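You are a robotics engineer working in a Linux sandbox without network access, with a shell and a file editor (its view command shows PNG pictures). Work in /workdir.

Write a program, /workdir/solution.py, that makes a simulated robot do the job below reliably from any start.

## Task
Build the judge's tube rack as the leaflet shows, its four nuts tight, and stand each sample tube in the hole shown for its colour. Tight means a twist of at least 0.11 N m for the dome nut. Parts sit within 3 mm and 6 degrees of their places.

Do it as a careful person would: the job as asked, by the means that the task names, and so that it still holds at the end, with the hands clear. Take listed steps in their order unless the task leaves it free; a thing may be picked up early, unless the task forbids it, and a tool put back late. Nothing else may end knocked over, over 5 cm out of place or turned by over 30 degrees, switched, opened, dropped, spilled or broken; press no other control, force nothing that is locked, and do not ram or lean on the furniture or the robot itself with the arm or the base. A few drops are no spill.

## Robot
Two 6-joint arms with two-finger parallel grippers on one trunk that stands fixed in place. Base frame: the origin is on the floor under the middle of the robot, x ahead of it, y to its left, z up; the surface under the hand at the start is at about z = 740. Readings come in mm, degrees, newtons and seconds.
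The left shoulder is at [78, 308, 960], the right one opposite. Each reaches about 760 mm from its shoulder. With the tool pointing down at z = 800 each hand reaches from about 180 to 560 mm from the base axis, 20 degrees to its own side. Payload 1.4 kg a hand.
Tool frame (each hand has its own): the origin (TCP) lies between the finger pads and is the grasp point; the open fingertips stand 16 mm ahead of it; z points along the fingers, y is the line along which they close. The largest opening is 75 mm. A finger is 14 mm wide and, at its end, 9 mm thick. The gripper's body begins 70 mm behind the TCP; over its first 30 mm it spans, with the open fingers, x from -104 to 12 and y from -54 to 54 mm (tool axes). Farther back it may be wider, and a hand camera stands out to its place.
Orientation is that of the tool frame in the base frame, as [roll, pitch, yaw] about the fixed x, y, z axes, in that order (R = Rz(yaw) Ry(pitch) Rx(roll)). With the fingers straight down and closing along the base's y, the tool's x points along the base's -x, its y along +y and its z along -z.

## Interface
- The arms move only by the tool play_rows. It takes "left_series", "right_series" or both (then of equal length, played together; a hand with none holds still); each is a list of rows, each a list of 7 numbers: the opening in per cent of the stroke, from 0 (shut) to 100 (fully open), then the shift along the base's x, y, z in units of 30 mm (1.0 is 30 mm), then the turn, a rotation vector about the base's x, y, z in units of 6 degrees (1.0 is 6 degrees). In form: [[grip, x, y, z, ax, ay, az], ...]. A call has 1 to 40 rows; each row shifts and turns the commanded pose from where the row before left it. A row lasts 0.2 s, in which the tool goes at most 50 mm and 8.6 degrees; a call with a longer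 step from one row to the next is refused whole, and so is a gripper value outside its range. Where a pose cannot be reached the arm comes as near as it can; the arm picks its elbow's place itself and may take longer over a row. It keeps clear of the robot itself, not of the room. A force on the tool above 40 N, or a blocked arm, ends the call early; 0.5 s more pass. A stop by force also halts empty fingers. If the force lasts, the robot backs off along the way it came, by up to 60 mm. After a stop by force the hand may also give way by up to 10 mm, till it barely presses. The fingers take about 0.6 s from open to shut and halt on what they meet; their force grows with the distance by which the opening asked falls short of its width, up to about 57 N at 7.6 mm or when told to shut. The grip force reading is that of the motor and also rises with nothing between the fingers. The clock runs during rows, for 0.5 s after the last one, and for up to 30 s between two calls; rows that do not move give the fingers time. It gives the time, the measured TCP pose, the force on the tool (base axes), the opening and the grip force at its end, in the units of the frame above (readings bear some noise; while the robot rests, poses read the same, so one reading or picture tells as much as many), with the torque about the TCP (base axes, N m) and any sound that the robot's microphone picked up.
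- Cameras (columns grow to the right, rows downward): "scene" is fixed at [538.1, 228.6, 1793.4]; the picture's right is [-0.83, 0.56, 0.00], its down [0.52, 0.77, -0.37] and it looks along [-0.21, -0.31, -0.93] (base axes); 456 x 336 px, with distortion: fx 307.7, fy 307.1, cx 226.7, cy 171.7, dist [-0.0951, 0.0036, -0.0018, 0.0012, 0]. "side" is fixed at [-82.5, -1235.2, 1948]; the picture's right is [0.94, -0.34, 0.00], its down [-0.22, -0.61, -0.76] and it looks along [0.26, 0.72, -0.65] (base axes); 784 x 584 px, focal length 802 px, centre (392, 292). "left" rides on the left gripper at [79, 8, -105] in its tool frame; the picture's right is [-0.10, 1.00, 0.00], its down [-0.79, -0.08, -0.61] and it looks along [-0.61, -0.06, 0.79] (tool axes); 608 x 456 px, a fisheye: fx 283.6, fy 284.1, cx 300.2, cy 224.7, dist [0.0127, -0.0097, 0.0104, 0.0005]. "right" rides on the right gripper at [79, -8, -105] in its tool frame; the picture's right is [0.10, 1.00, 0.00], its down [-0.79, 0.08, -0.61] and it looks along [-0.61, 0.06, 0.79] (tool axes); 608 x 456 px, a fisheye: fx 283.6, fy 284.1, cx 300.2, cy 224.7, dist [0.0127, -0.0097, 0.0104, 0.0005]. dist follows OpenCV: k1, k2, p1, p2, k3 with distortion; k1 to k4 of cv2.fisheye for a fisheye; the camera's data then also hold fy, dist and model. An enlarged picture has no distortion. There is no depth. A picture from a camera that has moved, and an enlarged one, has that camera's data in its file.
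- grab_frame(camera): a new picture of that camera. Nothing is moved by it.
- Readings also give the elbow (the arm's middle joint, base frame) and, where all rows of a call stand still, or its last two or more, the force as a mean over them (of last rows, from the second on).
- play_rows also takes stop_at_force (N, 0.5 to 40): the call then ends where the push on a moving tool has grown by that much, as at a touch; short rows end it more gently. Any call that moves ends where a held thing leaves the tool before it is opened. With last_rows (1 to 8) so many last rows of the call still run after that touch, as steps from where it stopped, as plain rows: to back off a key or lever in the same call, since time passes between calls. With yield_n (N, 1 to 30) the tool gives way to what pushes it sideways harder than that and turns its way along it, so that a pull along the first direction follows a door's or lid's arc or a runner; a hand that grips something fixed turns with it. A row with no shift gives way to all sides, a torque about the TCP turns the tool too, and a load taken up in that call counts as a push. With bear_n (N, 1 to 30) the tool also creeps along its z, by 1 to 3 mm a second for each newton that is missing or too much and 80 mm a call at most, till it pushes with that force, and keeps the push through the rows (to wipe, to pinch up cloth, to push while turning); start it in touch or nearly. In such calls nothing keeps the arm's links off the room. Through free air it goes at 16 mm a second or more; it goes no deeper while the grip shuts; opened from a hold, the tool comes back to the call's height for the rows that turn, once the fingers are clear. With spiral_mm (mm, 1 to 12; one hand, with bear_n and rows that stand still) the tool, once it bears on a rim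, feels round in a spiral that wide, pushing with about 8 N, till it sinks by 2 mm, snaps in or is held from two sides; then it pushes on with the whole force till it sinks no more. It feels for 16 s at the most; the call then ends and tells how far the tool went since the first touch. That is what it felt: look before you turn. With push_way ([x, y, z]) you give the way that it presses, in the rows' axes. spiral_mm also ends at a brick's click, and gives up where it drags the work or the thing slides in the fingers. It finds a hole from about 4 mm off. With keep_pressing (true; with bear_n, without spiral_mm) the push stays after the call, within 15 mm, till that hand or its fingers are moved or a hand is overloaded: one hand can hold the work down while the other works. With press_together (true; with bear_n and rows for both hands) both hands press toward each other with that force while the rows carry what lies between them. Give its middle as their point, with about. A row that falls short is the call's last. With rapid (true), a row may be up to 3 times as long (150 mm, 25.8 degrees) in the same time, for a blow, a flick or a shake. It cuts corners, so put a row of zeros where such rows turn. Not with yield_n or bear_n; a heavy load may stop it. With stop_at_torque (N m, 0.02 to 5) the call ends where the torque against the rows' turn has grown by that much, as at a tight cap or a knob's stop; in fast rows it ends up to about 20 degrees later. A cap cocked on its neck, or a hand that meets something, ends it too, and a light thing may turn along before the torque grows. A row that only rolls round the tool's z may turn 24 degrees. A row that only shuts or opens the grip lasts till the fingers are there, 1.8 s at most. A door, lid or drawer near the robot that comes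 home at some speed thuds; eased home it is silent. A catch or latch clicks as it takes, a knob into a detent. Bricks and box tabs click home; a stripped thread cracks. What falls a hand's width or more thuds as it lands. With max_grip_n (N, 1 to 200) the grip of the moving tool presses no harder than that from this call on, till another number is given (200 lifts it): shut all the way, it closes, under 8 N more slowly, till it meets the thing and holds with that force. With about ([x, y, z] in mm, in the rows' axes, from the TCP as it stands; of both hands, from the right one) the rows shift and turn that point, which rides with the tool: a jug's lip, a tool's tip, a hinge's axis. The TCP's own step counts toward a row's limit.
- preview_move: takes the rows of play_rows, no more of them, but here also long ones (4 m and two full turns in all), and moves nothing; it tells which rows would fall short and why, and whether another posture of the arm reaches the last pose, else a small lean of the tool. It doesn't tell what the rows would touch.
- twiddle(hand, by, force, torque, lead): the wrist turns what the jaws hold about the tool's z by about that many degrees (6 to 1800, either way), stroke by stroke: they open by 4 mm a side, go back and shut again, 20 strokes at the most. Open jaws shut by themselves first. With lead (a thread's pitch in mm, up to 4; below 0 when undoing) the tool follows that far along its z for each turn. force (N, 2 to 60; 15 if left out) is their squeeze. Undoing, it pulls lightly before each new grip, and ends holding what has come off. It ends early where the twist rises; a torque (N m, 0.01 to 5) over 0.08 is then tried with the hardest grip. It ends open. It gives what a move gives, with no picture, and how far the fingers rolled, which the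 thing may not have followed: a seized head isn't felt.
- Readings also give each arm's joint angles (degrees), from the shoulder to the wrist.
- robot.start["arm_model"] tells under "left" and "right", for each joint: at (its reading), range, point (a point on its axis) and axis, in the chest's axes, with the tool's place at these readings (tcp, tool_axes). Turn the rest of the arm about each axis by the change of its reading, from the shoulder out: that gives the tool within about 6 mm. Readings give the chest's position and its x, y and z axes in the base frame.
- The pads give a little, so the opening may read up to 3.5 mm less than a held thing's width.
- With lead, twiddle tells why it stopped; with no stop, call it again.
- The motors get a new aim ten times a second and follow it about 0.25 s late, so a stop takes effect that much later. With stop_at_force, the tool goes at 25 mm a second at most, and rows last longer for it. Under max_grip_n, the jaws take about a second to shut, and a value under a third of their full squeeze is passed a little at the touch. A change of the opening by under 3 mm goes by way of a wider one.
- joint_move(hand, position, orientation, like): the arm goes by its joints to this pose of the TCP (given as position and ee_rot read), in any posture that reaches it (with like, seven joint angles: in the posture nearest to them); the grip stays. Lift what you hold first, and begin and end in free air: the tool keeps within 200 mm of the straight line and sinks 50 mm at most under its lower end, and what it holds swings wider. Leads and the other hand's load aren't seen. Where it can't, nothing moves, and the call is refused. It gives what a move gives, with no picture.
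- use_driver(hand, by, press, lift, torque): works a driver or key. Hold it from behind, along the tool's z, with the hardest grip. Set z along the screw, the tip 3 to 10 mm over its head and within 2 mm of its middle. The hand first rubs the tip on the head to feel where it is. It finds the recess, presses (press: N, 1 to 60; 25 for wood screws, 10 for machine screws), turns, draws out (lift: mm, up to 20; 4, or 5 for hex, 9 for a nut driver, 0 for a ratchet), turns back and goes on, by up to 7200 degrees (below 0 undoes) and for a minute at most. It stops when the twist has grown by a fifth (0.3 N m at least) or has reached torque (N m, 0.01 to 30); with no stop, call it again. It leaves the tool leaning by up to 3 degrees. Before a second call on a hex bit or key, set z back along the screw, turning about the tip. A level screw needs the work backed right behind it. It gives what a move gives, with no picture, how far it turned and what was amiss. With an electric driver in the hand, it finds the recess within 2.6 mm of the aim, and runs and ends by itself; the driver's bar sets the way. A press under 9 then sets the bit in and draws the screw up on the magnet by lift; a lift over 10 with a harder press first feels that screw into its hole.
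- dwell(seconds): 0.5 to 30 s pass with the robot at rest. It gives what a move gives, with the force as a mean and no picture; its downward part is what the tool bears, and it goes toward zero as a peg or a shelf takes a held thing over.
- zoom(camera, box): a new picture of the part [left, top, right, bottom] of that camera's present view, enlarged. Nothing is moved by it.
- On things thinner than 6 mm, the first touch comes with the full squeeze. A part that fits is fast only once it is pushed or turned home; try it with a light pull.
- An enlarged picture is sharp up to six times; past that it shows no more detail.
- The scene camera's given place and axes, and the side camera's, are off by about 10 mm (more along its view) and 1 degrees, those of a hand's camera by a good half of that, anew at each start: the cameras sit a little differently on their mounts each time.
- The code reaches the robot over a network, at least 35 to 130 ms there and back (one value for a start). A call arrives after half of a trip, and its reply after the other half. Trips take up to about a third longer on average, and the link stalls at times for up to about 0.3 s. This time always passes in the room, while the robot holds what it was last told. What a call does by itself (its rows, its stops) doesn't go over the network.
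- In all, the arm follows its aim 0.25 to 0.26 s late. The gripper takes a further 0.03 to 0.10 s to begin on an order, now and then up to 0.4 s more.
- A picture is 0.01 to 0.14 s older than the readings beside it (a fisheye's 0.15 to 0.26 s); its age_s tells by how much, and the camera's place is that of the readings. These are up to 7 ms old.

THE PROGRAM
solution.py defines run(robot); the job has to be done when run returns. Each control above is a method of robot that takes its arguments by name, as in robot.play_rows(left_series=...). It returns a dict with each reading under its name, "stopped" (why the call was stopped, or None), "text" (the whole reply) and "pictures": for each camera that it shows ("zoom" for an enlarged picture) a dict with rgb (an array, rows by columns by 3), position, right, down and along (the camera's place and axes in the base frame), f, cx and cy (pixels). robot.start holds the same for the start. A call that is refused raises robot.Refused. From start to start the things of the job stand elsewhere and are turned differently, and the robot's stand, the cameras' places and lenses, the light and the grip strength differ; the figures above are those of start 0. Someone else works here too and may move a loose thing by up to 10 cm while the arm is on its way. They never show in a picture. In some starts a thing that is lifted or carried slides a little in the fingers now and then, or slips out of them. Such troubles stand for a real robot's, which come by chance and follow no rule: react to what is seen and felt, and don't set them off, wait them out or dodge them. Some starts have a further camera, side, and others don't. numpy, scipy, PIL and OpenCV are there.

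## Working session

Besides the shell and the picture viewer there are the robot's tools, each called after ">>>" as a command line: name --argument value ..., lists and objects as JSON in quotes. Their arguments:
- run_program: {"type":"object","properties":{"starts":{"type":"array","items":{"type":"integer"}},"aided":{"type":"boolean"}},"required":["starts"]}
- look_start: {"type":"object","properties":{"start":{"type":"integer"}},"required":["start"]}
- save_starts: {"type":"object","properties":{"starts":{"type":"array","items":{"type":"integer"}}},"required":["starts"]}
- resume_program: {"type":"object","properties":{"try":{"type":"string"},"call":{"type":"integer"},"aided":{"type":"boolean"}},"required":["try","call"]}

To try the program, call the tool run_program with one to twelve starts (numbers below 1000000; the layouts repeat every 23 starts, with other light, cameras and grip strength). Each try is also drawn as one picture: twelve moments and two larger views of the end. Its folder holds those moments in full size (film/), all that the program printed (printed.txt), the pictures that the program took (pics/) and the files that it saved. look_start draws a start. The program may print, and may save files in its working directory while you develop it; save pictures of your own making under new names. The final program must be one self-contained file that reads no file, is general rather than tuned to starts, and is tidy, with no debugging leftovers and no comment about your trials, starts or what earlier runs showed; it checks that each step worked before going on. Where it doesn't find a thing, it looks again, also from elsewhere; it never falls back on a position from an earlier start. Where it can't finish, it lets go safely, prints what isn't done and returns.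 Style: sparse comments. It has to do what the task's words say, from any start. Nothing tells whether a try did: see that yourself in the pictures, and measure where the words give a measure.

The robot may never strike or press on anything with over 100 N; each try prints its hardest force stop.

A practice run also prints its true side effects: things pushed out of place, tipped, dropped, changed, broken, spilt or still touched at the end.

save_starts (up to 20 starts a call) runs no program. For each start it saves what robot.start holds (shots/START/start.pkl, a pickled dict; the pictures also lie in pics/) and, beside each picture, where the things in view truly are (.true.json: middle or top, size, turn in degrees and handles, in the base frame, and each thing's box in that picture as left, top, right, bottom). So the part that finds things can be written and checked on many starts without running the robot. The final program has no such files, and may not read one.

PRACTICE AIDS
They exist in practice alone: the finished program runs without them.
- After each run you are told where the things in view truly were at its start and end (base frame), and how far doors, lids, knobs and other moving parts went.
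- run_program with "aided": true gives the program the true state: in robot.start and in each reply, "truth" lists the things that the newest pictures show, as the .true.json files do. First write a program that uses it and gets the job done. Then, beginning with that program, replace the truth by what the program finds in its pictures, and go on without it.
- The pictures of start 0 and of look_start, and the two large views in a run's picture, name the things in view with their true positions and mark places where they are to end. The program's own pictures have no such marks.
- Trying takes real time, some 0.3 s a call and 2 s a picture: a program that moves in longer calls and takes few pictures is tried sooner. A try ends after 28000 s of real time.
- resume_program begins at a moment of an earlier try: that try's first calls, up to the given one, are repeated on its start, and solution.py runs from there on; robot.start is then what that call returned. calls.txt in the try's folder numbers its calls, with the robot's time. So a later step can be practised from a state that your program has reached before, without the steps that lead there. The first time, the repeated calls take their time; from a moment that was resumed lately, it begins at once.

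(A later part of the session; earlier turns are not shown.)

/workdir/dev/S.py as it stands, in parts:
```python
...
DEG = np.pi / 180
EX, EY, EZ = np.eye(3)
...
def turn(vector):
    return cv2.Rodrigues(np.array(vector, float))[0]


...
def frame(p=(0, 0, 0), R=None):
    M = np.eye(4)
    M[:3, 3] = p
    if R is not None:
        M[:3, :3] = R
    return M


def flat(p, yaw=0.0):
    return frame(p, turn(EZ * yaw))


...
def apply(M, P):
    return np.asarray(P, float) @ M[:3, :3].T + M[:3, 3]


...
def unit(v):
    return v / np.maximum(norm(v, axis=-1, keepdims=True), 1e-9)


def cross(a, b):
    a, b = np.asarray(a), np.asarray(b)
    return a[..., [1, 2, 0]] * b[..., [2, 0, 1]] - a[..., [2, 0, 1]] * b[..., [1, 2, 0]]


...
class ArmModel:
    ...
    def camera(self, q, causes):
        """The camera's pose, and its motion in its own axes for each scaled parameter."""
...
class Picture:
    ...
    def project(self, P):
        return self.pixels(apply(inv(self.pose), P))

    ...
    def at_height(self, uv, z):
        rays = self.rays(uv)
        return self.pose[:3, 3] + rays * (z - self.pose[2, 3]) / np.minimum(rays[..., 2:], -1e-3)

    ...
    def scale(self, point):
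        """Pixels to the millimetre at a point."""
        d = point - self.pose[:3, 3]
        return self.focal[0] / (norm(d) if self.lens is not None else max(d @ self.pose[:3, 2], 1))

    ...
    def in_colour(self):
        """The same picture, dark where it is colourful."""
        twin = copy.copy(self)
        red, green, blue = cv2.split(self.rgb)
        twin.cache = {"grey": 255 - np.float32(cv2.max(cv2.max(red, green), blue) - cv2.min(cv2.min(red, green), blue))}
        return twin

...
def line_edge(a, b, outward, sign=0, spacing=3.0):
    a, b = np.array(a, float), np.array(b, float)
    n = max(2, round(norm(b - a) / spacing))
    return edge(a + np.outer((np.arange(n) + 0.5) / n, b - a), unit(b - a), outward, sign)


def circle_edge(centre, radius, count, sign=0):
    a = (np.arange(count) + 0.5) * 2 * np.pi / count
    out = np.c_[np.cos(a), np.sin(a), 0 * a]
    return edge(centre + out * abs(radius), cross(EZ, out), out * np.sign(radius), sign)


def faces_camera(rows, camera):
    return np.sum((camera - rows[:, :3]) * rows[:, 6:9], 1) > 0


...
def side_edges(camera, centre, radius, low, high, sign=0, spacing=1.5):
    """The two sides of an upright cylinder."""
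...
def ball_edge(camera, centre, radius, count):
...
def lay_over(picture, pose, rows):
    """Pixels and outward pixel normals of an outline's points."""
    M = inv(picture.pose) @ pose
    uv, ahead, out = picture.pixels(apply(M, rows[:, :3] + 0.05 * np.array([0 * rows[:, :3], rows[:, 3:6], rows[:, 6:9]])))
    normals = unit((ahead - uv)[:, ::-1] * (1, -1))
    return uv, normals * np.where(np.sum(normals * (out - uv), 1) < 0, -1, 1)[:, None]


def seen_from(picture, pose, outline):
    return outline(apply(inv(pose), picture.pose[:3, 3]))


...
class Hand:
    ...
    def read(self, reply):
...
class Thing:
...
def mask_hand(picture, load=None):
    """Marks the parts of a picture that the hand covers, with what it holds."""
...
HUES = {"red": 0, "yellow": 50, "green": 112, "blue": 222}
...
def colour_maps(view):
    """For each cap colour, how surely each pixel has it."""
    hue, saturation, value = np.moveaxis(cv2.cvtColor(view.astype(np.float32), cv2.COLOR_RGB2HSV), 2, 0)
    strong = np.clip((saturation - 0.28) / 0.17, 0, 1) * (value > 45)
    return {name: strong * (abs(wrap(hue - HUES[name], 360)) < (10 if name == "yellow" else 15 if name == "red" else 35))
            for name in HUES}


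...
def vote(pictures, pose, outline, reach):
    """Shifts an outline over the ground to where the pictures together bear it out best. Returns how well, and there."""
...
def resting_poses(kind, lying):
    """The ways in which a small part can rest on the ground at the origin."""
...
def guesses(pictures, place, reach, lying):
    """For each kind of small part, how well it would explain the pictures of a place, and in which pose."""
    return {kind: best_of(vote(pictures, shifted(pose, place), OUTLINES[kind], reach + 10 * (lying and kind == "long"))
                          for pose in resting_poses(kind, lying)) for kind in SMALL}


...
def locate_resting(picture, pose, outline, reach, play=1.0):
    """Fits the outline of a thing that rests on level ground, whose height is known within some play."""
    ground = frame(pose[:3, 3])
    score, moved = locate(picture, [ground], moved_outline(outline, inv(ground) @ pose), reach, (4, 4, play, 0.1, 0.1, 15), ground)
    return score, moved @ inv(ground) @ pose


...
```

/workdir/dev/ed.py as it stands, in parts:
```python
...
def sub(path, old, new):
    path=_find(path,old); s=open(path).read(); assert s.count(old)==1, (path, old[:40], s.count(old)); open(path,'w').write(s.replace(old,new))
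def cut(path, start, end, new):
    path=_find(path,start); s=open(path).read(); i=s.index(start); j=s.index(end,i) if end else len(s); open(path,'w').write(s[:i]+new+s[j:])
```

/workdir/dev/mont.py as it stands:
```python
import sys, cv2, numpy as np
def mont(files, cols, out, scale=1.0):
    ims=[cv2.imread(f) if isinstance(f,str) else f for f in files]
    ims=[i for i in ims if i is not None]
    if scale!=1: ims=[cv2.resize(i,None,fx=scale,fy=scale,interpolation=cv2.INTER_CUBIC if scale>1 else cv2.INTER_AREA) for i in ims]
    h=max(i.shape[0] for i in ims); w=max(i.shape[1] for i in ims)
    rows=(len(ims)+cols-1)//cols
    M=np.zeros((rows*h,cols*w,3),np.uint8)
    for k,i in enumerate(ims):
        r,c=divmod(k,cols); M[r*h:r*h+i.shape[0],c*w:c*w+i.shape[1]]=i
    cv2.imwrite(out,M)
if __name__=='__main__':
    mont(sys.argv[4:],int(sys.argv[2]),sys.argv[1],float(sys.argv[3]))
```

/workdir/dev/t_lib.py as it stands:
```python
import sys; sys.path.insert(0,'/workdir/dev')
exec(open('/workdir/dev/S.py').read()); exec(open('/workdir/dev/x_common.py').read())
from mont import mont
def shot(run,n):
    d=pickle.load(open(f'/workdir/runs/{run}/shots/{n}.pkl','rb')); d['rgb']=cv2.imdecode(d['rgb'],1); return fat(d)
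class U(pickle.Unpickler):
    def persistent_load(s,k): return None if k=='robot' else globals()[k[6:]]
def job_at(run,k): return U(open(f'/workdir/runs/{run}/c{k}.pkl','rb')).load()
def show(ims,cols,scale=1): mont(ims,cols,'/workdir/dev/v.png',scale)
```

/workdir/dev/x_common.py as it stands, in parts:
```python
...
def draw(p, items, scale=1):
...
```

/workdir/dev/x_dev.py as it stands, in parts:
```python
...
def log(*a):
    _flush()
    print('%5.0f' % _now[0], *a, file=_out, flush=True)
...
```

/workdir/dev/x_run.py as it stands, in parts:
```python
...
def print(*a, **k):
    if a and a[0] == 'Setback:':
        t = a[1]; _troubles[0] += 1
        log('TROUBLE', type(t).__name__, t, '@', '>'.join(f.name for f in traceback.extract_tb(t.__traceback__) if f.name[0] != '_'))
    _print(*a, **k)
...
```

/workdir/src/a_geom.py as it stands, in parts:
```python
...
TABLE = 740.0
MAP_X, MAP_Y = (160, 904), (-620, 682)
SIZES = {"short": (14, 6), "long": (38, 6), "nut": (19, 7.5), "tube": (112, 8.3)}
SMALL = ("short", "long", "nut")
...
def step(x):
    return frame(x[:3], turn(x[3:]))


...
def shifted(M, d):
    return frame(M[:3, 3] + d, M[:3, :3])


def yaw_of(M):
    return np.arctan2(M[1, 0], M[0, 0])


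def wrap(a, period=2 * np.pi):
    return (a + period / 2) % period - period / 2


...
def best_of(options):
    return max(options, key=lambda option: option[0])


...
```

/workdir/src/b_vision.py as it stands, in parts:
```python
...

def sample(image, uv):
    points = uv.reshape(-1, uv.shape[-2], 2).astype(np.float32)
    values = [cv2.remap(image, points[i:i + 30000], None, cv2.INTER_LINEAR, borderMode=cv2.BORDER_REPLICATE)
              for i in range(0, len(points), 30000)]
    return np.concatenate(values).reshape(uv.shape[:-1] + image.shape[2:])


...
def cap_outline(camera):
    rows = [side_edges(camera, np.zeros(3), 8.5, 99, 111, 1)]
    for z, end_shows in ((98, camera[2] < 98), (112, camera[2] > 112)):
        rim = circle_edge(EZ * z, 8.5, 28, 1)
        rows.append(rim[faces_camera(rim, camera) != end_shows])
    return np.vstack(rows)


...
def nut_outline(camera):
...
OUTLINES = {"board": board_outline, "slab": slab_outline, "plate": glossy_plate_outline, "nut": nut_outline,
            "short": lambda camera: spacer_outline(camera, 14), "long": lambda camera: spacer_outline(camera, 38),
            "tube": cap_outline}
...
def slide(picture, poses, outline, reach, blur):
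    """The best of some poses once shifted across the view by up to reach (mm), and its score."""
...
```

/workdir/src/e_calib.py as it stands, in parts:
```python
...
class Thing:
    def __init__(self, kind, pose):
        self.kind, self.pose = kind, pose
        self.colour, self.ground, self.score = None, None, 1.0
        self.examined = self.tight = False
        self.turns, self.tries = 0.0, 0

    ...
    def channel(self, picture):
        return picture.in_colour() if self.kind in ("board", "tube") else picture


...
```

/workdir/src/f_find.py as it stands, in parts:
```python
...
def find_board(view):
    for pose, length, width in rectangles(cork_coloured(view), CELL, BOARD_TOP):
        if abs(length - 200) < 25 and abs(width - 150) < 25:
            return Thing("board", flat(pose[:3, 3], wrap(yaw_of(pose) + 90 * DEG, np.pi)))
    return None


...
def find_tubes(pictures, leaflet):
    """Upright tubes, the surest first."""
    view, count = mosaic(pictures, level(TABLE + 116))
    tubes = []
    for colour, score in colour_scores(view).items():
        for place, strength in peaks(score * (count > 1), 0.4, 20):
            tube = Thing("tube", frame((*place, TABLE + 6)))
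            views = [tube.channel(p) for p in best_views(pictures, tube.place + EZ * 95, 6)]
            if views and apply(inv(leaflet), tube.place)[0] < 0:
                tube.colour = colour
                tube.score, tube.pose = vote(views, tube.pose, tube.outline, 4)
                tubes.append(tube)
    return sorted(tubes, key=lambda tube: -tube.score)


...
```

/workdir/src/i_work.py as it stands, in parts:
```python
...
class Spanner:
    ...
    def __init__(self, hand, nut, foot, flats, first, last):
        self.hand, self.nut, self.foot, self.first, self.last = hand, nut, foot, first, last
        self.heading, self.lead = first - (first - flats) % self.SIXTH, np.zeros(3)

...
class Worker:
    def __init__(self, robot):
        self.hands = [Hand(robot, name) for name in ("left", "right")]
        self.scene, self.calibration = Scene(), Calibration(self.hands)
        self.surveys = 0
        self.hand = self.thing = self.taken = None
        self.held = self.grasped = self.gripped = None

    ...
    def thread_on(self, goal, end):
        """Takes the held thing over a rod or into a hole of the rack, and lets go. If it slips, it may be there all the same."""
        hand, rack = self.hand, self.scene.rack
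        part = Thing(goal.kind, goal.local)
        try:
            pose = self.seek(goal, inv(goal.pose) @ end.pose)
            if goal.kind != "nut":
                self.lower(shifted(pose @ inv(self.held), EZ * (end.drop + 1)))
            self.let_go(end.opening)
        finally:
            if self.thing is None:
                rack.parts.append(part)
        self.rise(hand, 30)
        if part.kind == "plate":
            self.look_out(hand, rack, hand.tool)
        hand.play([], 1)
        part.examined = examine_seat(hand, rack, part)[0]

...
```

View /workdir/dev/v.png

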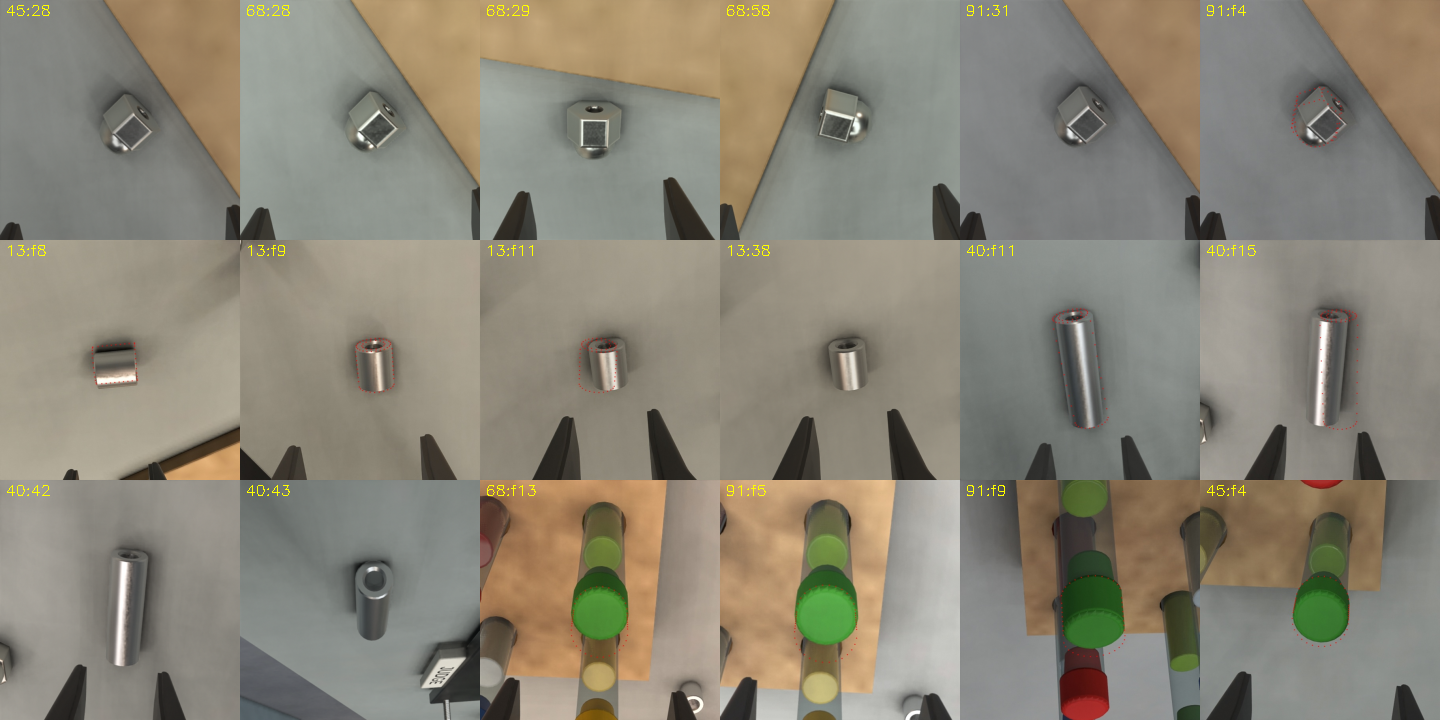

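```bash
cd /workdir/dev; sed -n '/^def cap_outline/,/^def slab/p;/^def agreement/,/^def locate/p' ../src/b_vision.py; sed -n '/def in_colour/,/def hide/p' ../src/b_vision.py; sed -n '/^def draw/,/^def /p' x_common.py
```

```text
def cap_outline(camera):
    rows = [side_edges(camera, np.zeros(3), 8.5, 99, 111, 1)]
    for z, end_shows in ((98, camera[2] < 98), (112, camera[2] > 112)):
        rim = circle_edge(EZ * z, 8.5, 28, 1)
        rows.append(rim[faces_camera(rim, camera) != end_shows])
    return np.vstack(rows)


def slab_outline(camera, thickness=4, rims=SLAB):
def agreement(slopes, uv, normals, signs):
    g = sample(slopes, uv) * np.float32(0.001)
    across = np.sum(g * normals, -1)
    along = abs(g[..., 0] * normals[:, 1] - g[..., 1] * normals[:, 0])
    return np.where(signs == 0, abs(across), across * signs) - 0.7 * along


def support(picture, pose, outline, blur=1.0):
    """How well the picture's edges bear an outline out (1 at best), and the share of it that is in view."""
    rows = seen_from(picture, pose, outline)
    uv, normals = lay_over(picture, pose, rows)
    shown = picture.shows(uv)
    if shown.sum() < 8:
        return 0.0, 0.0
    near = uv + normals * np.array([-0.6, 0, 0.6])[:, None, None] * blur
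    return agreement(picture.slopes(blur), near, normals, rows[:, 9]).max(0)[shown].mean(), shown.mean()


def slide(picture, poses, outline, reach, blur):
    """The best of some poses once shifted across the view by up to reach (mm), and its score."""
    best = (-1.0, poses[0])
    for pose in poses:
        rows = seen_from(picture, pose, outline)
        rows = rows[::max(1, len(rows) // 90)]
        uv, normals = lay_over(picture, pose, rows)
        n = int(reach * picture.scale(pose[:3, 3]) / blur / 1.3) + 1
        shifts = grid(*[np.arange(-n, n + 1) * blur * 1.3] * 2)
        moved = uv + shifts[:, None]
        scores = np.mean(agreement(picture.slopes(blur), moved, normals, rows[:, 9]) * picture.shows(moved), 1)
        if scores.max() > best[0]:
            middle = apply(pose, rows[:, :3].mean(0))
            ray = picture.rays(picture.project(middle) + shifts[scores.argmax()])
            best = (scores.max(), shifted(pose, picture.pose[:3, 3] + ray * norm(middle - picture.pose[:3, 3]) - middle))
    return best[1], best[0]


def find_edges(picture, uv, normals, signs, window):
    s = np.arange(-window - 1.5, window + 1.51, 0.5)
    line = uv[:, None] + normals[:, None] * s[:, None]
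    sideways = normals[:, None, ::-1] * (1, -1)
    profile = sum(sample(picture.grey, line + sideways * k) for k in (-1, 0, 1)) / 3
    rise = profile[:, 3:] - profile[:, :-3]
    rise = np.where(signs[:, None] == 0, abs(rise), rise * signs[:, None])
    s = (s[3:] + s[:-3]) / 2
    left, here, right = rise[:, :-2], rise[:, 1:-1], rise[:, 2:]
    peaks = np.where((here >= left) & (here > right), np.sqrt(np.maximum(here, 0)), 0) * np.exp(-(s[1:-1] / window) ** 2)
    pick = (np.arange(len(uv)), peaks.argmax(1))
    left, here, right = left[pick], here[pick], right[pick]
    offset = s[1:-1][pick[1]] + 0.25 * (left - right) / np.minimum(left - 2 * here + right, -1e-6)
    strength = np.where(peaks[pick] > 0, here ** 2 / (here ** 2 + 25), 0)
    return np.where(strength > 0, offset, 0), strength * picture.shows(uv)


def fit(picture, pose, outline, spread, window, expected=None):
    """Draws an outline onto the picture's edges.

    spread tells how far each of the pose's six freedoms (own axes) may stray from the expected pose.
    Returns the pose and what the picture alone tells about these freedoms, as an information matrix.
    """
    expected = pose if expected is None else expected
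    prior = 1 / np.maximum(np.array(spread, float) * (1, 1, 1, DEG, DEG, DEG), 1e-5) ** 2
    least = 1.6 if picture.lens is not None else 2.2
    information = np.zeros((6, 6))
    for window in np.geomspace(max(window, least), least, 5):
        rows = seen_from(picture, pose, outline)
        uv, normals = lay_over(picture, pose, rows)
        offsets, strength = find_edges(picture, uv, normals, rows[:, 9], window)
        P = rows[:, :3]
        nudged = picture.pixels(apply(inv(picture.pose) @ pose, P + 0.05 * np.eye(3)[:, None]))
        gradient = np.sum((nudged - uv) * normals, -1).T / 0.05
        J = np.hstack([gradient, cross(P, gradient)])
        strayed, x = unstep(inv(expected) @ pose), np.zeros(6)
        for width in (window, window / 2, window / 3, window / 3):
            weights = strength / (1 + ((offsets - J @ x) / width) ** 2) ** 2 / (0.45 * window) ** 2
            information = J.T @ (J * weights[:, None])
            x = np.linalg.solve(information + np.diag(prior), J.T @ (weights * offsets) - prior * strayed)
        pose = pose @ step(x)
    return pose, information


def locate(picture, poses, outline, reach, spread, expected=None):
    def in_colour(self):
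        """The same picture, dark where it is colourful."""
        twin = copy.copy(self)
        red, green, blue = cv2.split(self.rgb)
        twin.cache = {"grey": 255 - np.float32(cv2.max(cv2.max(red, green), blue) - cv2.min(cv2.min(red, green), blue))}
        return twin

    def slopes(self, blur):
        """Directions of the brightness gradient, shortened where it is weak."""
        if self.cache.get("blur") != blur:
            soft = cv2.GaussianBlur(self.grey, (0, 0), blur)
            across, down = [cv2.Sobel(soft, cv2.CV_32F, i, 1 - i, scale=blur * 2.5 / 8) for i in (1, 0)]
            length = np.sqrt(across ** 2 + down ** 2 + 16)
            self.cache.update(blur=blur, slopes=np.int16(1000 * cv2.merge([across / length, down / length])))
        return self.cache["slopes"]


# ---------------------------------------------------------------- outlines
# An outline gives, for the camera's place in the thing's axes, one row for each point of a visible
# edge: the point, the edge's direction, the way outward, and +1 / -1 / 0 for brighter / darker /
# either on that side.

def edge(points, along, outward, sign=0):
    points = np.asarray(points, float).reshape(-1, 3)
    rows = np.empty((len(points), 10))
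    rows[:, :3], rows[:, 3:6], rows[:, 6:9], rows[:, 9] = points, along, outward, sign
    return rows


def line_edge(a, b, outward, sign=0, spacing=3.0):
    a, b = np.array(a, float), np.array(b, float)
    n = max(2, round(norm(b - a) / spacing))
    return edge(a + np.outer((np.arange(n) + 0.5) / n, b - a), unit(b - a), outward, sign)


def circle_edge(centre, radius, count, sign=0):
    a = (np.arange(count) + 0.5) * 2 * np.pi / count
    out = np.c_[np.cos(a), np.sin(a), 0 * a]
    return edge(centre + out * abs(radius), cross(EZ, out), out * np.sign(radius), sign)


def faces_camera(rows, camera):
    return np.sum((camera - rows[:, :3]) * rows[:, 6:9], 1) > 0


def rectangle_edge(x, y, z, sign, spacing=3.0):
    return np.vstack([line_edge((s * x, 1 - y, z), (s * x, y - 1, z), s * EX, sign, spacing) for s in (1, -1)]
                     + [line_edge((1 - x, s * y, z), (x - 1, s * y, z), s * EY, sign, spacing) for s in (1, -1)])


def side_edges(camera, centre, radius, low, high, sign=0, spacing=1.5):
    """The two sides of an upright cylinder."""
    d = (camera - centre) * (1, 1, 0)
    if norm(d) < 1.5 * radius:
        return np.zeros((0, 10))
    spread = np.arccos(radius / norm(d))
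    outs = [turn(EZ * s * spread) @ unit(d) for s in (1, -1)]
    return np.vstack([line_edge(centre + radius * out + EZ * low, centre + radius * out + EZ * high, out, sign, spacing)
                      for out in outs])


def ball_edge(camera, centre, radius, count):
    view = unit(camera - centre)
    across = unit(cross(view, EZ + 1e-3 * EX))
    rows = circle_edge(np.zeros(3), radius, count)
    rows[:, :9] = (rows[:, :9].reshape(-1, 3) @ [across, cross(view, across), view]).reshape(-1, 9)
    rows[:, :3] += centre
    return rows


RODS = grid((-63.0, 63.0), (-19.0, 19.0), (0.0,))
HOLES = grid((-32.0, 0.0, 32.0), (-14.5, 14.5), (0.0,))
PEGS = grid((-50.0, 0.0), (-75.0, -25.0, 25.0, 75.0), (0.0,))
BOARD_TOP, BASE_TOP, PLATE_TOP, ROD_TIP = TABLE + 8, TABLE + 11, TABLE + 18, 68.0
SLAB = rectangle_edge(74, 29, 0, 1)
HOLE_RIMS = np.vstack([circle_edge(centre, -9, 12, 1) for centre in HOLES])
FINGER = np.array([(8.47, 15.64, -35.65), (7.72, 6.88, -12.58), (6.69, 2.73, 16.08), (5.68, 0.22, 16.47),
                   (-6.44, -0.19, 14.01), (-36.08, 1.0, -21.25)])


def board_outline(camera):
    return rectangle_edge(75, 100, 0, 1, 5)


def cap_outline(camera):
    rows = [side_edges(camera, np.zeros(3), 8.5, 99, 111, 1)]
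    for z, end_shows in ((98, camera[2] < 98), (112, camera[2] > 112)):
        rim = circle_edge(EZ * z, 8.5, 28, 1)
        rows.append(rim[faces_camera(rim, camera) != end_shows])
    return np.vstack(rows)


def slab_outline(camera, thickness=4, rims=SLAB):
    rows = rims.copy()
    rows[faces_camera(rows, camera), 2] -= thickness
    return rows


def plate_outline(camera):
    return slab_outline(camera, 4, np.vstack([SLAB, HOLE_RIMS[unit(camera - HOLE_RIMS[:, :3])[:, 2] > 0.4]]))


def glossy_plate_outline(camera):
    """From near by a plate may mirror the light, so that only its near sides are sure to be dark."""
    rows = plate_outline(camera)
    rows[len(SLAB):, 9] = 0
    rows[rows[:, 2] == 0, 9] = 0
    return rows


def label_outline(camera):
    rows = line_edge((-29, -29, -2), (29, -29, -2), EY, -1, 2)
    if camera[1] > -29:
        rows[:, 2] = 0
    return rows


def tip_outline(camera):
    shoulder = circle_edge(-1.25 * EZ, 2.45, 16)
    return np.vstack([side_edges(camera, np.zeros(3), 2.45, -7, -1.5, 0, 0.8), circle_edge(np.zeros(3), 1.25, 12),
                      shoulder[~faces_camera(shoulder, camera)]])


def spacer_outline(camera, length):
    rows = [side_edges(camera, np.zeros(3), 6, 1, length - 1, 0, length / 9)]
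    for z, end_shows in ((0, camera[2] < -10), (length, camera[2] > length + 10)):
        rim = circle_edge(EZ * z, 5.6 if end_shows else 6, 24)
        rows += [rim, circle_edge(EZ * z, -3.8, 14)] if end_shows else [rim[faces_camera(rim, camera)]]
    return np.vstack(rows)


def nut_outline(camera):
    corners = np.array([turn(EZ * a * DEG)[:, 0] for a in range(0, 360, 60)]) * 8.6
    outs = unit(corners + np.roll(corners, -1, 0))
    shows, rows = outs @ camera > 7.5, []
    for i, (a, b) in enumerate(zip(corners, np.roll(corners, -1, 0))):
        rows += [line_edge(a + EZ * z, b + EZ * z, outs[i], 0, 1.8)
                 for z, end_shows in ((0, camera[2] < 0), (10.2, camera[2] > 10.2)) if end_shows or shows[i]]
        if shows[i] or shows[i - 1]:
            rows.append(line_edge(a + EZ, a + EZ * 9.2, unit(a), 0, 2.5))
    rows, centre = np.vstack(rows), EZ * 11.6
    rays, to_dome = unit(camera - rows[:, :3]), centre - rows[:, :3]
    rows = rows[(np.sum(to_dome * rays, 1) < 0) | (norm(cross(to_dome, rays), axis=1) > 6.9)]
    dome = ball_edge(camera, centre, 6.9, 30)
    return np.vstack([rows, dome[dome[:, 2] > 10.7]])


def finger_outline(opening):
    rows = []
    for s in (1, -1):
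        corners = (FINGER + (0, opening / 2, 0)) * (1, s, 1)
        for a, b, outward, spacing in zip(corners, corners[1:], (EY * s, EY * s, EZ, -EY * s, -EY * s), (3, 3, 1.3, 3, 4)):
            rows.append(line_edge(a + 0.1 * (b - a), b + 0.1 * (a - b), outward, 1, spacing))
    return np.vstack(rows)


def moved_outline(outline, M):
    def moved(camera):
        rows = outline(apply(inv(M), camera)).copy()
        rows[:, :9] = (rows[:, :9].reshape(-1, 3) @ M[:3, :3].T).reshape(-1, 9)
        rows[:, :3] += M[:3, 3]
        return rows
    return moved


OUTLINES = {"board": board_outline, "slab": slab_outline, "plate": glossy_plate_outline, "nut": nut_outline,
            "short": lambda camera: spacer_outline(camera, 14), "long": lambda camera: spacer_outline(camera, 38),
            "tube": cap_outline}


# ---------------------------------------------------------------- fitting outlines to a picture

def lay_over(picture, pose, rows):
    """Pixels and outward pixel normals of an outline's points."""
    M = inv(picture.pose) @ pose
    uv, ahead, out = picture.pixels(apply(M, rows[:, :3] + 0.05 * np.array([0 * rows[:, :3], rows[:, 3:6], rows[:, 6:9]])))
    normals = unit((ahead - uv)[:, ::-1] * (1, -1))
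    return uv, normals * np.where(np.sum(normals * (out - uv), 1) < 0, -1, 1)[:, None]


def seen_from(picture, pose, outline):
    return outline(apply(inv(pose), picture.pose[:3, 3]))


def agreement(slopes, uv, normals, signs):
    g = sample(slopes, uv) * np.float32(0.001)
    across = np.sum(g * normals, -1)
    along = abs(g[..., 0] * normals[:, 1] - g[..., 1] * normals[:, 0])
    return np.where(signs == 0, abs(across), across * signs) - 0.7 * along


def support(picture, pose, outline, blur=1.0):
    """How well the picture's edges bear an outline out (1 at best), and the share of it that is in view."""
    rows = seen_from(picture, pose, outline)
    uv, normals = lay_over(picture, pose, rows)
    shown = picture.shows(uv)
    if shown.sum() < 8:
        return 0.0, 0.0
    near = uv + normals * np.array([-0.6, 0, 0.6])[:, None, None] * blur
    return agreement(picture.slopes(blur), near, normals, rows[:, 9]).max(0)[shown].mean(), shown.mean()


def slide(picture, poses, outline, reach, blur):
    """The best of some poses once shifted across the view by up to reach (mm), and its score."""
    best = (-1.0, poses[0])
    for pose in poses:
        rows = seen_from(picture, pose, outline)
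        rows = rows[::max(1, len(rows) // 90)]
        uv, normals = lay_over(picture, pose, rows)
        n = int(reach * picture.scale(pose[:3, 3]) / blur / 1.3) + 1
        shifts = grid(*[np.arange(-n, n + 1) * blur * 1.3] * 2)
        moved = uv + shifts[:, None]
        scores = np.mean(agreement(picture.slopes(blur), moved, normals, rows[:, 9]) * picture.shows(moved), 1)
        if scores.max() > best[0]:
            middle = apply(pose, rows[:, :3].mean(0))
            ray = picture.rays(picture.project(middle) + shifts[scores.argmax()])
            best = (scores.max(), shifted(pose, picture.pose[:3, 3] + ray * norm(middle - picture.pose[:3, 3]) - middle))
    return best[1], best[0]


def find_edges(picture, uv, normals, signs, window):
    s = np.arange(-window - 1.5, window + 1.51, 0.5)
    line = uv[:, None] + normals[:, None] * s[:, None]
    sideways = normals[:, None, ::-1] * (1, -1)
    profile = sum(sample(picture.grey, line + sideways * k) for k in (-1, 0, 1)) / 3
    rise = profile[:, 3:] - profile[:, :-3]
    rise = np.where(signs[:, None] == 0, abs(rise), rise * signs[:, None])
    s = (s[3:] + s[:-3]) / 2
    left, here, right = rise[:, :-2], rise[:, 1:-1], rise[:, 2:]
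    peaks = np.where((here >= left) & (here > right), np.sqrt(np.maximum(here, 0)), 0) * np.exp(-(s[1:-1] / window) ** 2)
    pick = (np.arange(len(uv)), peaks.argmax(1))
    left, here, right = left[pick], here[pick], right[pick]
    offset = s[1:-1][pick[1]] + 0.25 * (left - right) / np.minimum(left - 2 * here + right, -1e-6)
    strength = np.where(peaks[pick] > 0, here ** 2 / (here ** 2 + 25), 0)
    return np.where(strength > 0, offset, 0), strength * picture.shows(uv)


def fit(picture, pose, outline, spread, window, expected=None):
    """Draws an outline onto the picture's edges.

    spread tells how far each of the pose's six freedoms (own axes) may stray from the expected pose.
    Returns the pose and what the picture alone tells about these freedoms, as an information matrix.
    """
    expected = pose if expected is None else expected
    prior = 1 / np.maximum(np.array(spread, float) * (1, 1, 1, DEG, DEG, DEG), 1e-5) ** 2
    least = 1.6 if picture.lens is not None else 2.2
    information = np.zeros((6, 6))
    for window in np.geomspace(max(window, least), least, 5):
        rows = seen_from(picture, pose, outline)
        uv, normals = lay_over(picture, pose, rows)
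        offsets, strength = find_edges(picture, uv, normals, rows[:, 9], window)
        P = rows[:, :3]
        nudged = picture.pixels(apply(inv(picture.pose) @ pose, P + 0.05 * np.eye(3)[:, None]))
        gradient = np.sum((nudged - uv) * normals, -1).T / 0.05
        J = np.hstack([gradient, cross(P, gradient)])
        strayed, x = unstep(inv(expected) @ pose), np.zeros(6)
        for width in (window, window / 2, window / 3, window / 3):
            weights = strength / (1 + ((offsets - J @ x) / width) ** 2) ** 2 / (0.45 * window) ** 2
            information = J.T @ (J * weights[:, None])
            x = np.linalg.solve(information + np.diag(prior), J.T @ (weights * offsets) - prior * strayed)
        pose = pose @ step(x)
    return pose, information


def locate(picture, poses, outline, reach, spread, expected=None):
    """Fits an outline from the best of some poses that may be off by up to reach. Returns its support and pose."""
    blur = max(1.2, round(0.35 * picture.scale(poses[0][:3, 3]), 1), reach * picture.scale(poses[0][:3, 3]) / 30)
    pose = slide(picture, poses, outline, reach, blur)[0]
    pose = fit(picture, pose, outline, spread, 2.5 * blur, expected)[0]
    score, share = support(picture, pose, outline, 1.0 if picture.lens is not None else 1.5)
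    return score * min(1, share / 0.25), pose
def draw(p, items, scale=1):
    im = cv2.resize(p.rgb[:, :, ::-1], None, fx=scale, fy=scale, interpolation=cv2.INTER_CUBIC)
    for pose, outline in items:
        rows = seen_from(p, pose, outline)
        if not len(rows): continue
        uv, _ = lay_over(p, pose, rows)
        for u, ok in zip(uv, p.shows(uv)):
            cv2.circle(im, np.int32(np.clip((u + .5) * scale - .5, -999, 9999) * 16), 12, (0, 0, 255) if ok else (255, 200, 0), -1, cv2.LINE_AA, 4)
    return im
LOG = []
def note(tag, p):
```

```bash
cd /workdir/dev; cat > t_ly.py <<'E'
from t_lib import *
def crop(p,pose,outline,mid,r=20,S=330,grey=False):
    q=copy.copy(p)
    if grey: q.rgb=np.uint8(np.dstack([np.clip(p.grey,0,255)]*3))
    k=S/(2*r*p.scale(mid)); im=draw(q,[],k)
    rows=seen_from(p,pose,outline); uv,_=lay_over(p,pose,rows)
    for u in uv: cv2.circle(im,np.int32(((u+.5)*k-.5)*16),22,(0,0,255),-1,cv2.LINE_AA,4)
    c=np.int32(p.project(mid)*k); im=cv2.copyMakeBorder(im,S,S,S,S,0)
    return im[c[1]+S//2:c[1]+S//2+S,c[0]+S//2:c[0]+S//2+S].copy()
def centre(p,z): return p.at_height(p.size/2,z)
if __name__=='__main__':
  ims=[]
  for s,n in ((45,28),(68,29),(68,58),(91,31)):
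    p=mask_hand(shot(f'036_start{s}',n)); c=centre(p,747); c[2]=740
    best=[]
    for a in range(0,360,10):
        pose=flat(c,a*DEG)@resting_poses('nut',True)[0]
        sc,pose=vote([p],pose,nut_outline,9); best.append(locate_resting(p,pose,nut_outline,1)+(a,))
    best.sort(key=lambda b:-b[0]); print(s,n,p.size,'scale %.1f'%p.scale(c),[('%.2f'%b[0],b[2]) for b in best[:5]])
    ims.append(crop(p,best[0][1],nut_outline,Thing('nut',best[0][1]).middle))
  for s,n in ((68,68),(91,32),(91,64),(45,31)):
    p=mask_hand(shot(f'036_start{s}',n)); c=centre(p,740+111); c[2]=746; q=p.in_colour()
    sc,pose=locate_resting(q,frame(c),cap_outline,8,1.5); print(s,n,sc,pose[:3,3]-c)
    ims.append(crop(q,pose,cap_outline,apply(pose,EZ*105),25,grey=True))
  show(ims,4)
E
python3 t_ly.py
```

```text
45 28 [608 608] scale 7.3 [('0.67', 10), ('0.59', 20), ('0.52', 180), ('0.52', 0), ('0.48', 270)]
68 29 [608 608] scale 7.4 [('0.74', 10), ('0.74', 0), ('0.68', 20), ('0.67', 190), ('0.64', 180)]
68 58 [608 608] scale 7.3 [('0.63', 10), ('0.63', 190), ('0.58', 20), ('0.53', 100), ('0.52', 30)]
91 31 [608 608] scale 7.4 [('0.67', 10), ('0.62', 190), ('0.51', 0), ('0.51', 180), ('0.50', 20)]
68 68 0.016529190876011356 [ 2.61  0.42 -0.01]
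91 32 0.12909989033956365 [1.36 3.8  0.25]
91 64 0.4943212967747488 [ 6.01 -4.51  0.84]
45 31 0.7103540499020394 [-1.61  2.56  1.57]
```

View /workdir/dev/v.png

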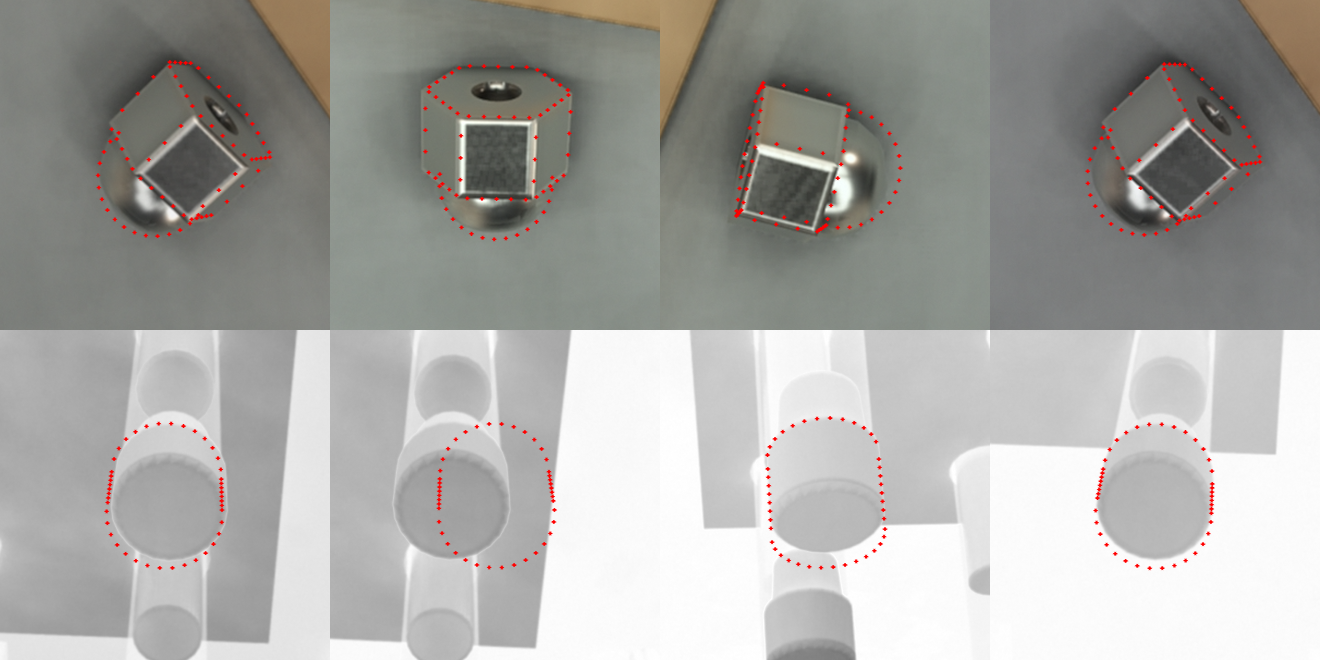

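```bash
cd /workdir/dev; cat > t_nm.py <<'E'
from t_lib import *
from t_ly import crop,centre
import re,glob
def model(R=8.6,H=10.2,c=11.6,r=6.9,bore=0):
    def outline(camera):
        corners = np.array([turn(EZ * a * DEG)[:, 0] for a in range(0, 360, 60)]) * R
        outs = unit(corners + np.roll(corners, -1, 0))
        shows, rows = outs @ camera > 7.5, []
        for i, (a, b) in enumerate(zip(corners, np.roll(corners, -1, 0))):
            rows += [line_edge(a + EZ * z, b + EZ * z, outs[i], 0, 1.8)
                     for z, end_shows in ((0, camera[2] < 0), (H, camera[2] > H)) if end_shows or shows[i]]
            if shows[i] or shows[i - 1]:
                rows.append(line_edge(a + EZ, a + EZ * (H-1), unit(a), 0, 2.5))
        rows, centre = np.vstack(rows), EZ * c
        rays, to_dome = unit(camera - rows[:, :3]), centre - rows[:, :3]
        rows = rows[(np.sum(to_dome * rays, 1) < 0) | (norm(cross(to_dome, rays), axis=1) > r)|(camera[2]<H)]
        dome = ball_edge(camera, centre, r, 30)
        dome=dome[dome[:, 2] > H+.5]
        if camera[2]<H:
            hit=dome[:,:3]+(camera-dome[:,:3])*((dome[:,2]-H)/(dome[:,2]-camera[2]))[:,None]
            dome=dome[(hit@outs.T).max(1)>7.5]
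        return np.vstack([rows, dome]+[circle_edge(np.zeros(3),bore,14,1)]*bool(bore and unit(camera)[2]<-0.15))
    return outline
data=[]
for s,n in ((45,28),(68,29),(68,58),(91,31),(68,28)):
    p=mask_hand(shot(f'036_start{s}',n)); c=centre(p,747); c[2]=740
    data.append((p,locate_resting(p,vote([p],flat(c,8*DEG)@resting_poses('nut',True)[0],nut_outline,9)[1],nut_outline,1)[1]))
for s,n in ((45,29),(68,64),(68,65),(91,29),(91,62),(13,28),(40,32),(40,33),(40,35),(40,31)):
    p=mask_hand(shot(f'036_start{s}',n)); c=centre(p,749); c[2]=748 if (s,n) in ((45,29),(68,65)) else 740
    data.append((p,locate_resting(p,guesses([p],c,8.75,False)['nut'][1],nut_outline,1)[1]))
def ev(**k):
    o=model(**k); sc=[locate_resting(p,pose,o,1,2)[0] for p,pose in data]; return np.mean(sc[:5]),np.mean(sc[5:])
if __name__=='__main__':
  print(ev())
  for c in (9.5,10.2,10.9,11.6):
    print(c,[(r,'%.3f %.3f'%ev(c=c,r=r)) for r in (6.3,6.6,6.9,7.2)])
  for H in (9.6,10,10.4): print(H,[(R,'%.3f %.3f'%ev(c=10.2,r=6.9,H=H,R=R)) for R in (8.3,8.45,8.6,8.75)])
  print([(b,'%.3f %.3f'%ev(c=10.2,r=6.9,bore=b)) for b in (2.4,2.7,3,3.3)])
E
time python3 t_nm.py
cat > t_cm.py <<'E'
from t_lib import *
from t_ly import crop,centre
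import re,glob
TINTS={"red": (1,-2,1), "yellow": (-1,2,-1), "green": (-1,1,0), "blue": (-1,0,1)}
def chan(p,col):
    q=copy.copy(p); q.cache={'grey':128-np.float32(p.rgb)@np.float32(TINTS[col])}; return q
def model(r=8.5,lo=98,hi=112,rt=8.5):
    def o(camera):
        rows = [side_edges(camera, np.zeros(3), r, lo+1, hi-2, 1)]
        for z, rr, end_shows in ((lo, r, camera[2] < lo), (hi, rt, camera[2] > hi)):
            rim = circle_edge(EZ * z, rr, 28, 1)
            rows.append(rim[faces_camera(rim, camera) != end_shows])
        return np.vstack(rows)
    return o
data=[]
for f in glob.glob('/workdir/runs/036_start*/log.txt')+['/workdir/runs/032_start47/log.txt','/workdir/runs/032_start51/log.txt']:
    for who,n,sc in re.findall(r'fit\d+ (\S*examine_tube) pic(\d+) (\S+)',open(f).read()):
        p=mask_hand(shot(f.split('/')[3],int(n)))
        if p.lens is not None: continue
        m=np.float32(p.rgb[274:334,274:334]); col=max(HUES,key=lambda k:colour_maps(m)[k].mean())
        c=centre(p,851); c[2]=746; q=chan(p,col); s,pose=locate_resting(q,frame(c),model(),8,1.5)
        print(f.split('/')[3],n,col,sc,'%.2f'%s,end='; '); data.append((q,pose))
def ev(**k):
    o=model(**k); r=[locate_resting(p,pose,o,2,3) for p,pose in data]; return '%.3f z%.1f'%(np.mean([x[0] for x in r]),np.mean([x[1][2,3] for x in r]))
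print()
for lo in (98,99,100,101):
    print(lo,[(r,rt,ev(lo=lo,r=r,rt=rt)) for r in (8.2,8.5,8.8) for rt in (r-1,r-.4)])
E
time python3 t_cm.py
```

```text
(np.float64(0.6980677427571859), np.float64(0.7701329544818986))
9.5 [(6.3, '0.688 0.748'), (6.6, '0.687 0.777'), (6.9, '0.699 0.803'), (7.2, '0.727 0.779')]
10.2 [(6.3, '0.697 0.774'), (6.6, '0.710 0.797'), (6.9, '0.727 0.787'), (7.2, '0.743 0.801')]
10.9 [(6.3, '0.735 0.803'), (6.6, '0.748 0.787'), (6.9, '0.749 0.787'), (7.2, '0.723 0.795')]
11.6 [(6.3, '0.723 0.776'), (6.6, '0.715 0.788'), (6.9, '0.698 0.770'), (7.2, '0.681 0.749')]
9.6 [(8.3, '0.700 0.762'), (8.45, '0.720 0.792'), (8.6, '0.730 0.803'), (8.75, '0.739 0.806')]
10 [(8.3, '0.722 0.772'), (8.45, '0.744 0.791'), (8.6, '0.725 0.791'), (8.75, '0.721 0.831')]
10.4 [(8.3, '0.710 0.777'), (8.45, '0.685 0.773'), (8.6, '0.714 0.808'), (8.75, '0.711 0.827')]
[(2.4, '0.710 0.787'), (2.7, '0.722 0.787'), (3, '0.726 0.787'), (3.3, '0.697 0.787')]
036_start73 34 green 0.52 0.71; 036_start91 32 green 0.31 0.79; 036_start91 64 green 0.50 0.70; 036_start40 44 green 0.60 0.77; 036_start68 68 green 0.24 0.82; 036_start68 98 green 0.57 0.70; 036_start13 39 blue 0.56 0.76; 036_start45 31 green 0.71 0.76; 036_start50 30 green 0.36 0.72; 036_start27 30 green 0.49 0.72; 032_start47 101 green 0.60 0.72; 032_start47 105 green 0.69 0.75; 032_start47 109 blue 0.67 0.75; 032_start47 113 blue 0.68 0.74; 032_start47 117 red 0.56 0.78; 032_start47 121 yellow 0.74 0.72; 032_start51 99 green 0.74 0.77; 032_start51 103 green 0.65 0.74; 032_start51 107 red 0.51 0.70; 032_start51 111 yellow 0.72 0.72; 032_start51 115 blue 0.60 0.77; 032_start51 119 blue 0.74 0.86; 
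98 [(8.2, 7.199999999999999, '0.756 z748.6'), (8.2, 7.799999999999999, '0.775 z749.1'), (8.5, 7.5, '0.801 z748.0'), (8.5, 8.1, '0.763 z746.8'), (8.8, 7.800000000000001, '0.826 z742.9'), (8.8, 8.4, '0.781 z741.8')]
99 [(8.2, 7.199999999999999, '0.848 z750.8'), (8.2, 7.799999999999999, '0.839 z749.5'), (8.5, 7.5, '0.887 z747.4'), (8.5, 8.1, '0.823 z746.6'), (8.8, 7.800000000000001, '0.919 z742.7'), (8.8, 8.4, '0.848 z741.8')]
100 [(8.2, 7.199999999999999, '0.902 z752.0'), (8.2, 7.799999999999999, '0.916 z750.5'), (8.5, 7.5, '0.931 z747.6'), (8.5, 8.1, '0.930 z746.3'), (8.8, 7.800000000000001, '0.940 z743.5'), (8.8, 8.4, '0.953 z741.4')]
101 [(8.2, 7.199999999999999, '0.743 z749.6'), (8.2, 7.799999999999999, '0.955 z751.6'), (8.5, 7.5, '0.876 z747.9'), (8.5, 8.1, '0.956 z747.1'), (8.8, 7.800000000000001, '0.914 z746.6'), (8.8, 8.4, '0.955 z743.4')]
real	0m32.325s
user	0m29.991s
sys	0m0.371s

real	0m25.491s
user	0m23.947s
sys	0m0.263s
```

```bash
cd /workdir; cat > /tmp/e2.py <<'E'
from ed import sub, cut
B,F,G,H,I,J='src/b_vision.py','src/f_find.py','src/g_scene.py','src/h_plan.py','src/i_work.py','src/j_job.py'
cut(B,'''    def in_colour(self):''','''    def slopes''','''    def in_colour(self, colour):
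        """The same picture, dark where it has a colour."""
        twin = copy.copy(self)
        twin.cache = {"grey": np.float32(self.rgb) @ -np.float32(TINTS[colour])}
        return twin

''')
sub(B,'''def sample(image, uv):''','''TINTS = {"red": (1, -2, 1), "yellow": (-1, 2, -1), "green": (-1, 1, 0), "blue": (-1, 0, 1), "cork": (1, 0, -1)}


def sample(image, uv):''')
cut(B,'''def cap_outline''','''def slab_outline''','''def cap_outline(camera):
    rows = [side_edges(camera, np.zeros(3), 8.5, 101.5, 110.5, 1)]
    for z, radius, end_shows in ((100.5, 8.5, camera[2] < 100.5), (112, 8.1, camera[2] > 112)):
        rim = circle_edge(EZ * z, radius, 28, 1)
        rows.append(rim[faces_camera(rim, camera) != end_shows])
    return np.vstack(rows)


''')
cut(B,'''def nut_outline''','''def finger_outline''','''def nut_outline(camera):
    corners = np.array([turn(EZ * a * DEG)[:, 0] for a in range(0, 360, 60)]) * 8.7
    outs = unit(corners + np.roll(corners, -1, 0))
    shows, rows = outs @ camera > 7.5, []
    for i, (a, b) in enumerate(zip(corners, np.roll(corners, -1, 0))):
        rows += [line_edge(a + EZ * z, b + EZ * z, outs[i], 0, 1.8)
                 for z, end_shows in ((0, camera[2] < 0), (10, camera[2] > 10)) if end_shows or shows[i]]
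        if shows[i] or shows[i - 1]:
            rows.append(line_edge(a + EZ, a + EZ * 9, unit(a), 0, 2.5))
    rows, centre = np.vstack(rows), EZ * 10.5
    dome = ball_edge(camera, centre, 7, 30)
    dome = dome[dome[:, 2] > 10.5]
    if camera[2] > 10:
        rays, to_dome = unit(camera - rows[:, :3]), centre - rows[:, :3]
        return np.vstack([rows[(np.sum(to_dome * rays, 1) < 0) | (norm(cross(to_dome, rays), axis=1) > 7)], dome])
    crossings = dome[:, :3] + (camera - dome[:, :3]) * (dome[:, 2:3] - 10) / (dome[:, 2:3] - camera[2])
    bore = [circle_edge(np.zeros(3), 2.9, 14, 1)] if unit(camera)[2] < -0.15 else []
    return np.vstack([rows, dome[(crossings @ outs.T).max(1) > 7.5]] + bore)


''')
sub('src/a_geom.py','"nut": (19, 7.5)','"nut": (17.5, 7.5)')
sub('src/e_calib.py','''    def __init__(self, kind, pose):
        self.kind, self.pose = kind, pose
        self.colour, self.ground, self.score = None, None, 1.0''','''    def __init__(self, kind, pose, colour=None):
        self.kind, self.pose, self.colour = kind, pose, colour
        self.ground, self.score = None, 1.0''')
sub('src/e_calib.py','''picture.in_colour() if self.kind in ("board", "tube") else picture''','''picture.in_colour(self.colour) if self.colour else picture''')
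sub(F,'''wrap(yaw_of(pose) + 90 * DEG, np.pi)))''','''wrap(yaw_of(pose) + 90 * DEG, np.pi)), "cork")''')
sub(F,'''frame((*place, TABLE + 6)))''','''frame((*place, TABLE + 6)), colour)''')
sub(F,'''                tube.colour = colour
''','')
sub(I,'''Thing(goal.kind, goal.local)''','''Thing(goal.kind, goal.local, self.thing.colour)''')
E
PYTHONPATH=dev python3 /tmp/e2.py; grep -n "in_colour\|\"board\"" src/*.py | cut -c1-140; python3 dev/build.py; cd dev
cat > t_ly2.py <<'E'
from t_lib import *
from t_ly import crop,centre
import re,time
LY=[('036_start45',28,'nut'),('036_start68',28,'nut'),('036_start68',29,'nut'),('036_start68',58,'nut'),('036_start68',95,'nut'),('036_start91',31,'nut')]+[('036_start13',n,'short') for n in (32,33,35,36,38)]+[('036_start40',n,'long') for n in (29,36,38,39,40,42,43)]
ST=[('036_start91',n,'') for n in (28,29,30,61,62)]+[('036_start40',n,'') for n in (28,30,31,32,33,34,35)]+[('036_start13',n,'') for n in (28,29)]+[('036_start68',n,'') for n in (59,60,61,62,63)]
def search(p,c,kind,lying,step,top):
    o=OUTLINES[kind]; L,r=SIZES[kind]; blur=round(0.4*p.scale(c),1)
    if lying:
        side=resting_poses(kind,True)[0]; poses=[flat(c,a*DEG)@side for a in np.arange(0,360 if kind=='nut' else 180,step[kind])]
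    else: poses=[shifted(q,c) for q in resting_poses(kind,False)]
    tr=sorted(((s,q,z) for z in poses for q,s in [slide(p,[z],o,8.75+8*(lying and kind=='long'),blur)]),key=lambda t:-t[0])[:top]
    out=[]
    for s,q,z in tr:
        mid=apply(q,EZ*L/2); q=shifted(q,p.at_height(p.project(mid),apply(z,EZ*L/2)[2])-mid)
        out.append(locate_resting(p,q,o,1))
    return best_of(out)
if __name__=='__main__':
  ims=[]
  for run,n,k in LY+ST:
    p=mask_hand(shot(run,n)); c=centre(p,749); c[2]=740; t=time.time()
    old={kk:locate_resting(p,pose,OUTLINES[kk],1)[0] for kk,(_,pose) in guesses([p],c,8.75,False).items()}
    r={(kk,ly):search(p,c,kk,ly,dict(short=9,long=4,nut=9),3) for ly in (0,1) for kk in SMALL}
    print(run[9:],n,k,'old',' '.join('%.0f'%(100*v) for v in old.values()),'| new',' '.join('%.0f'%(100*v[0]) for v in r.values()),'t%.1f'%(time.time()-t))
    if k: ims.append(crop(p,r[k,1][1],OUTLINES[k],Thing(k,r[k,1][1]).middle,26,220))
  show(ims,6)
E
python3 t_ly2.py
```

```text
src/b_vision.py:79:    def in_colour(self, colour):
src/b_vision.py:247:OUTLINES = {"board": board_outline, "slab": slab_outline, "plate": glossy_plate_outline, "nut": nut_outline,
src/e_calib.py:41:        return picture.in_colour(self.colour) if self.colour else picture
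src/e_calib.py:103:            yield Thing("board", flat(pose[:3, 3], wrap(yaw_of(pose), 90 * DEG)))
src/e_calib.py:210:                if norm(mark.place - picture.pose[:3, 3]) > 500 or shown.mean() < (0.5 if mark.kind == "board" else 0.8):
src/f_find.py:38:            return Thing("board", flat(pose[:3, 3], wrap(yaw_of(pose) + 90 * DEG, np.pi)), "cork")
45 28 nut old 46 37 50 | new 45 37 54 57 46 64 t5.8Traceback (most recent call last):
  File "/workdir/dev/t_ly2.py", line 24, in <module>
    if k: ims.append(crop(p,r[k,1][1],OUTLINES[k],Thing(k,r[k,1][1]).middle,26,220))
                                                  ^^^^^^^^^^^^^^^^^^^^^^^^^
  File "<string>", line 896, in middle
  File "<string>", line 892, in points
  File "<string>", line 887, in body
    num = operator.index(num)
TypeError: 'float' object cannot be interpreted as an integer
```

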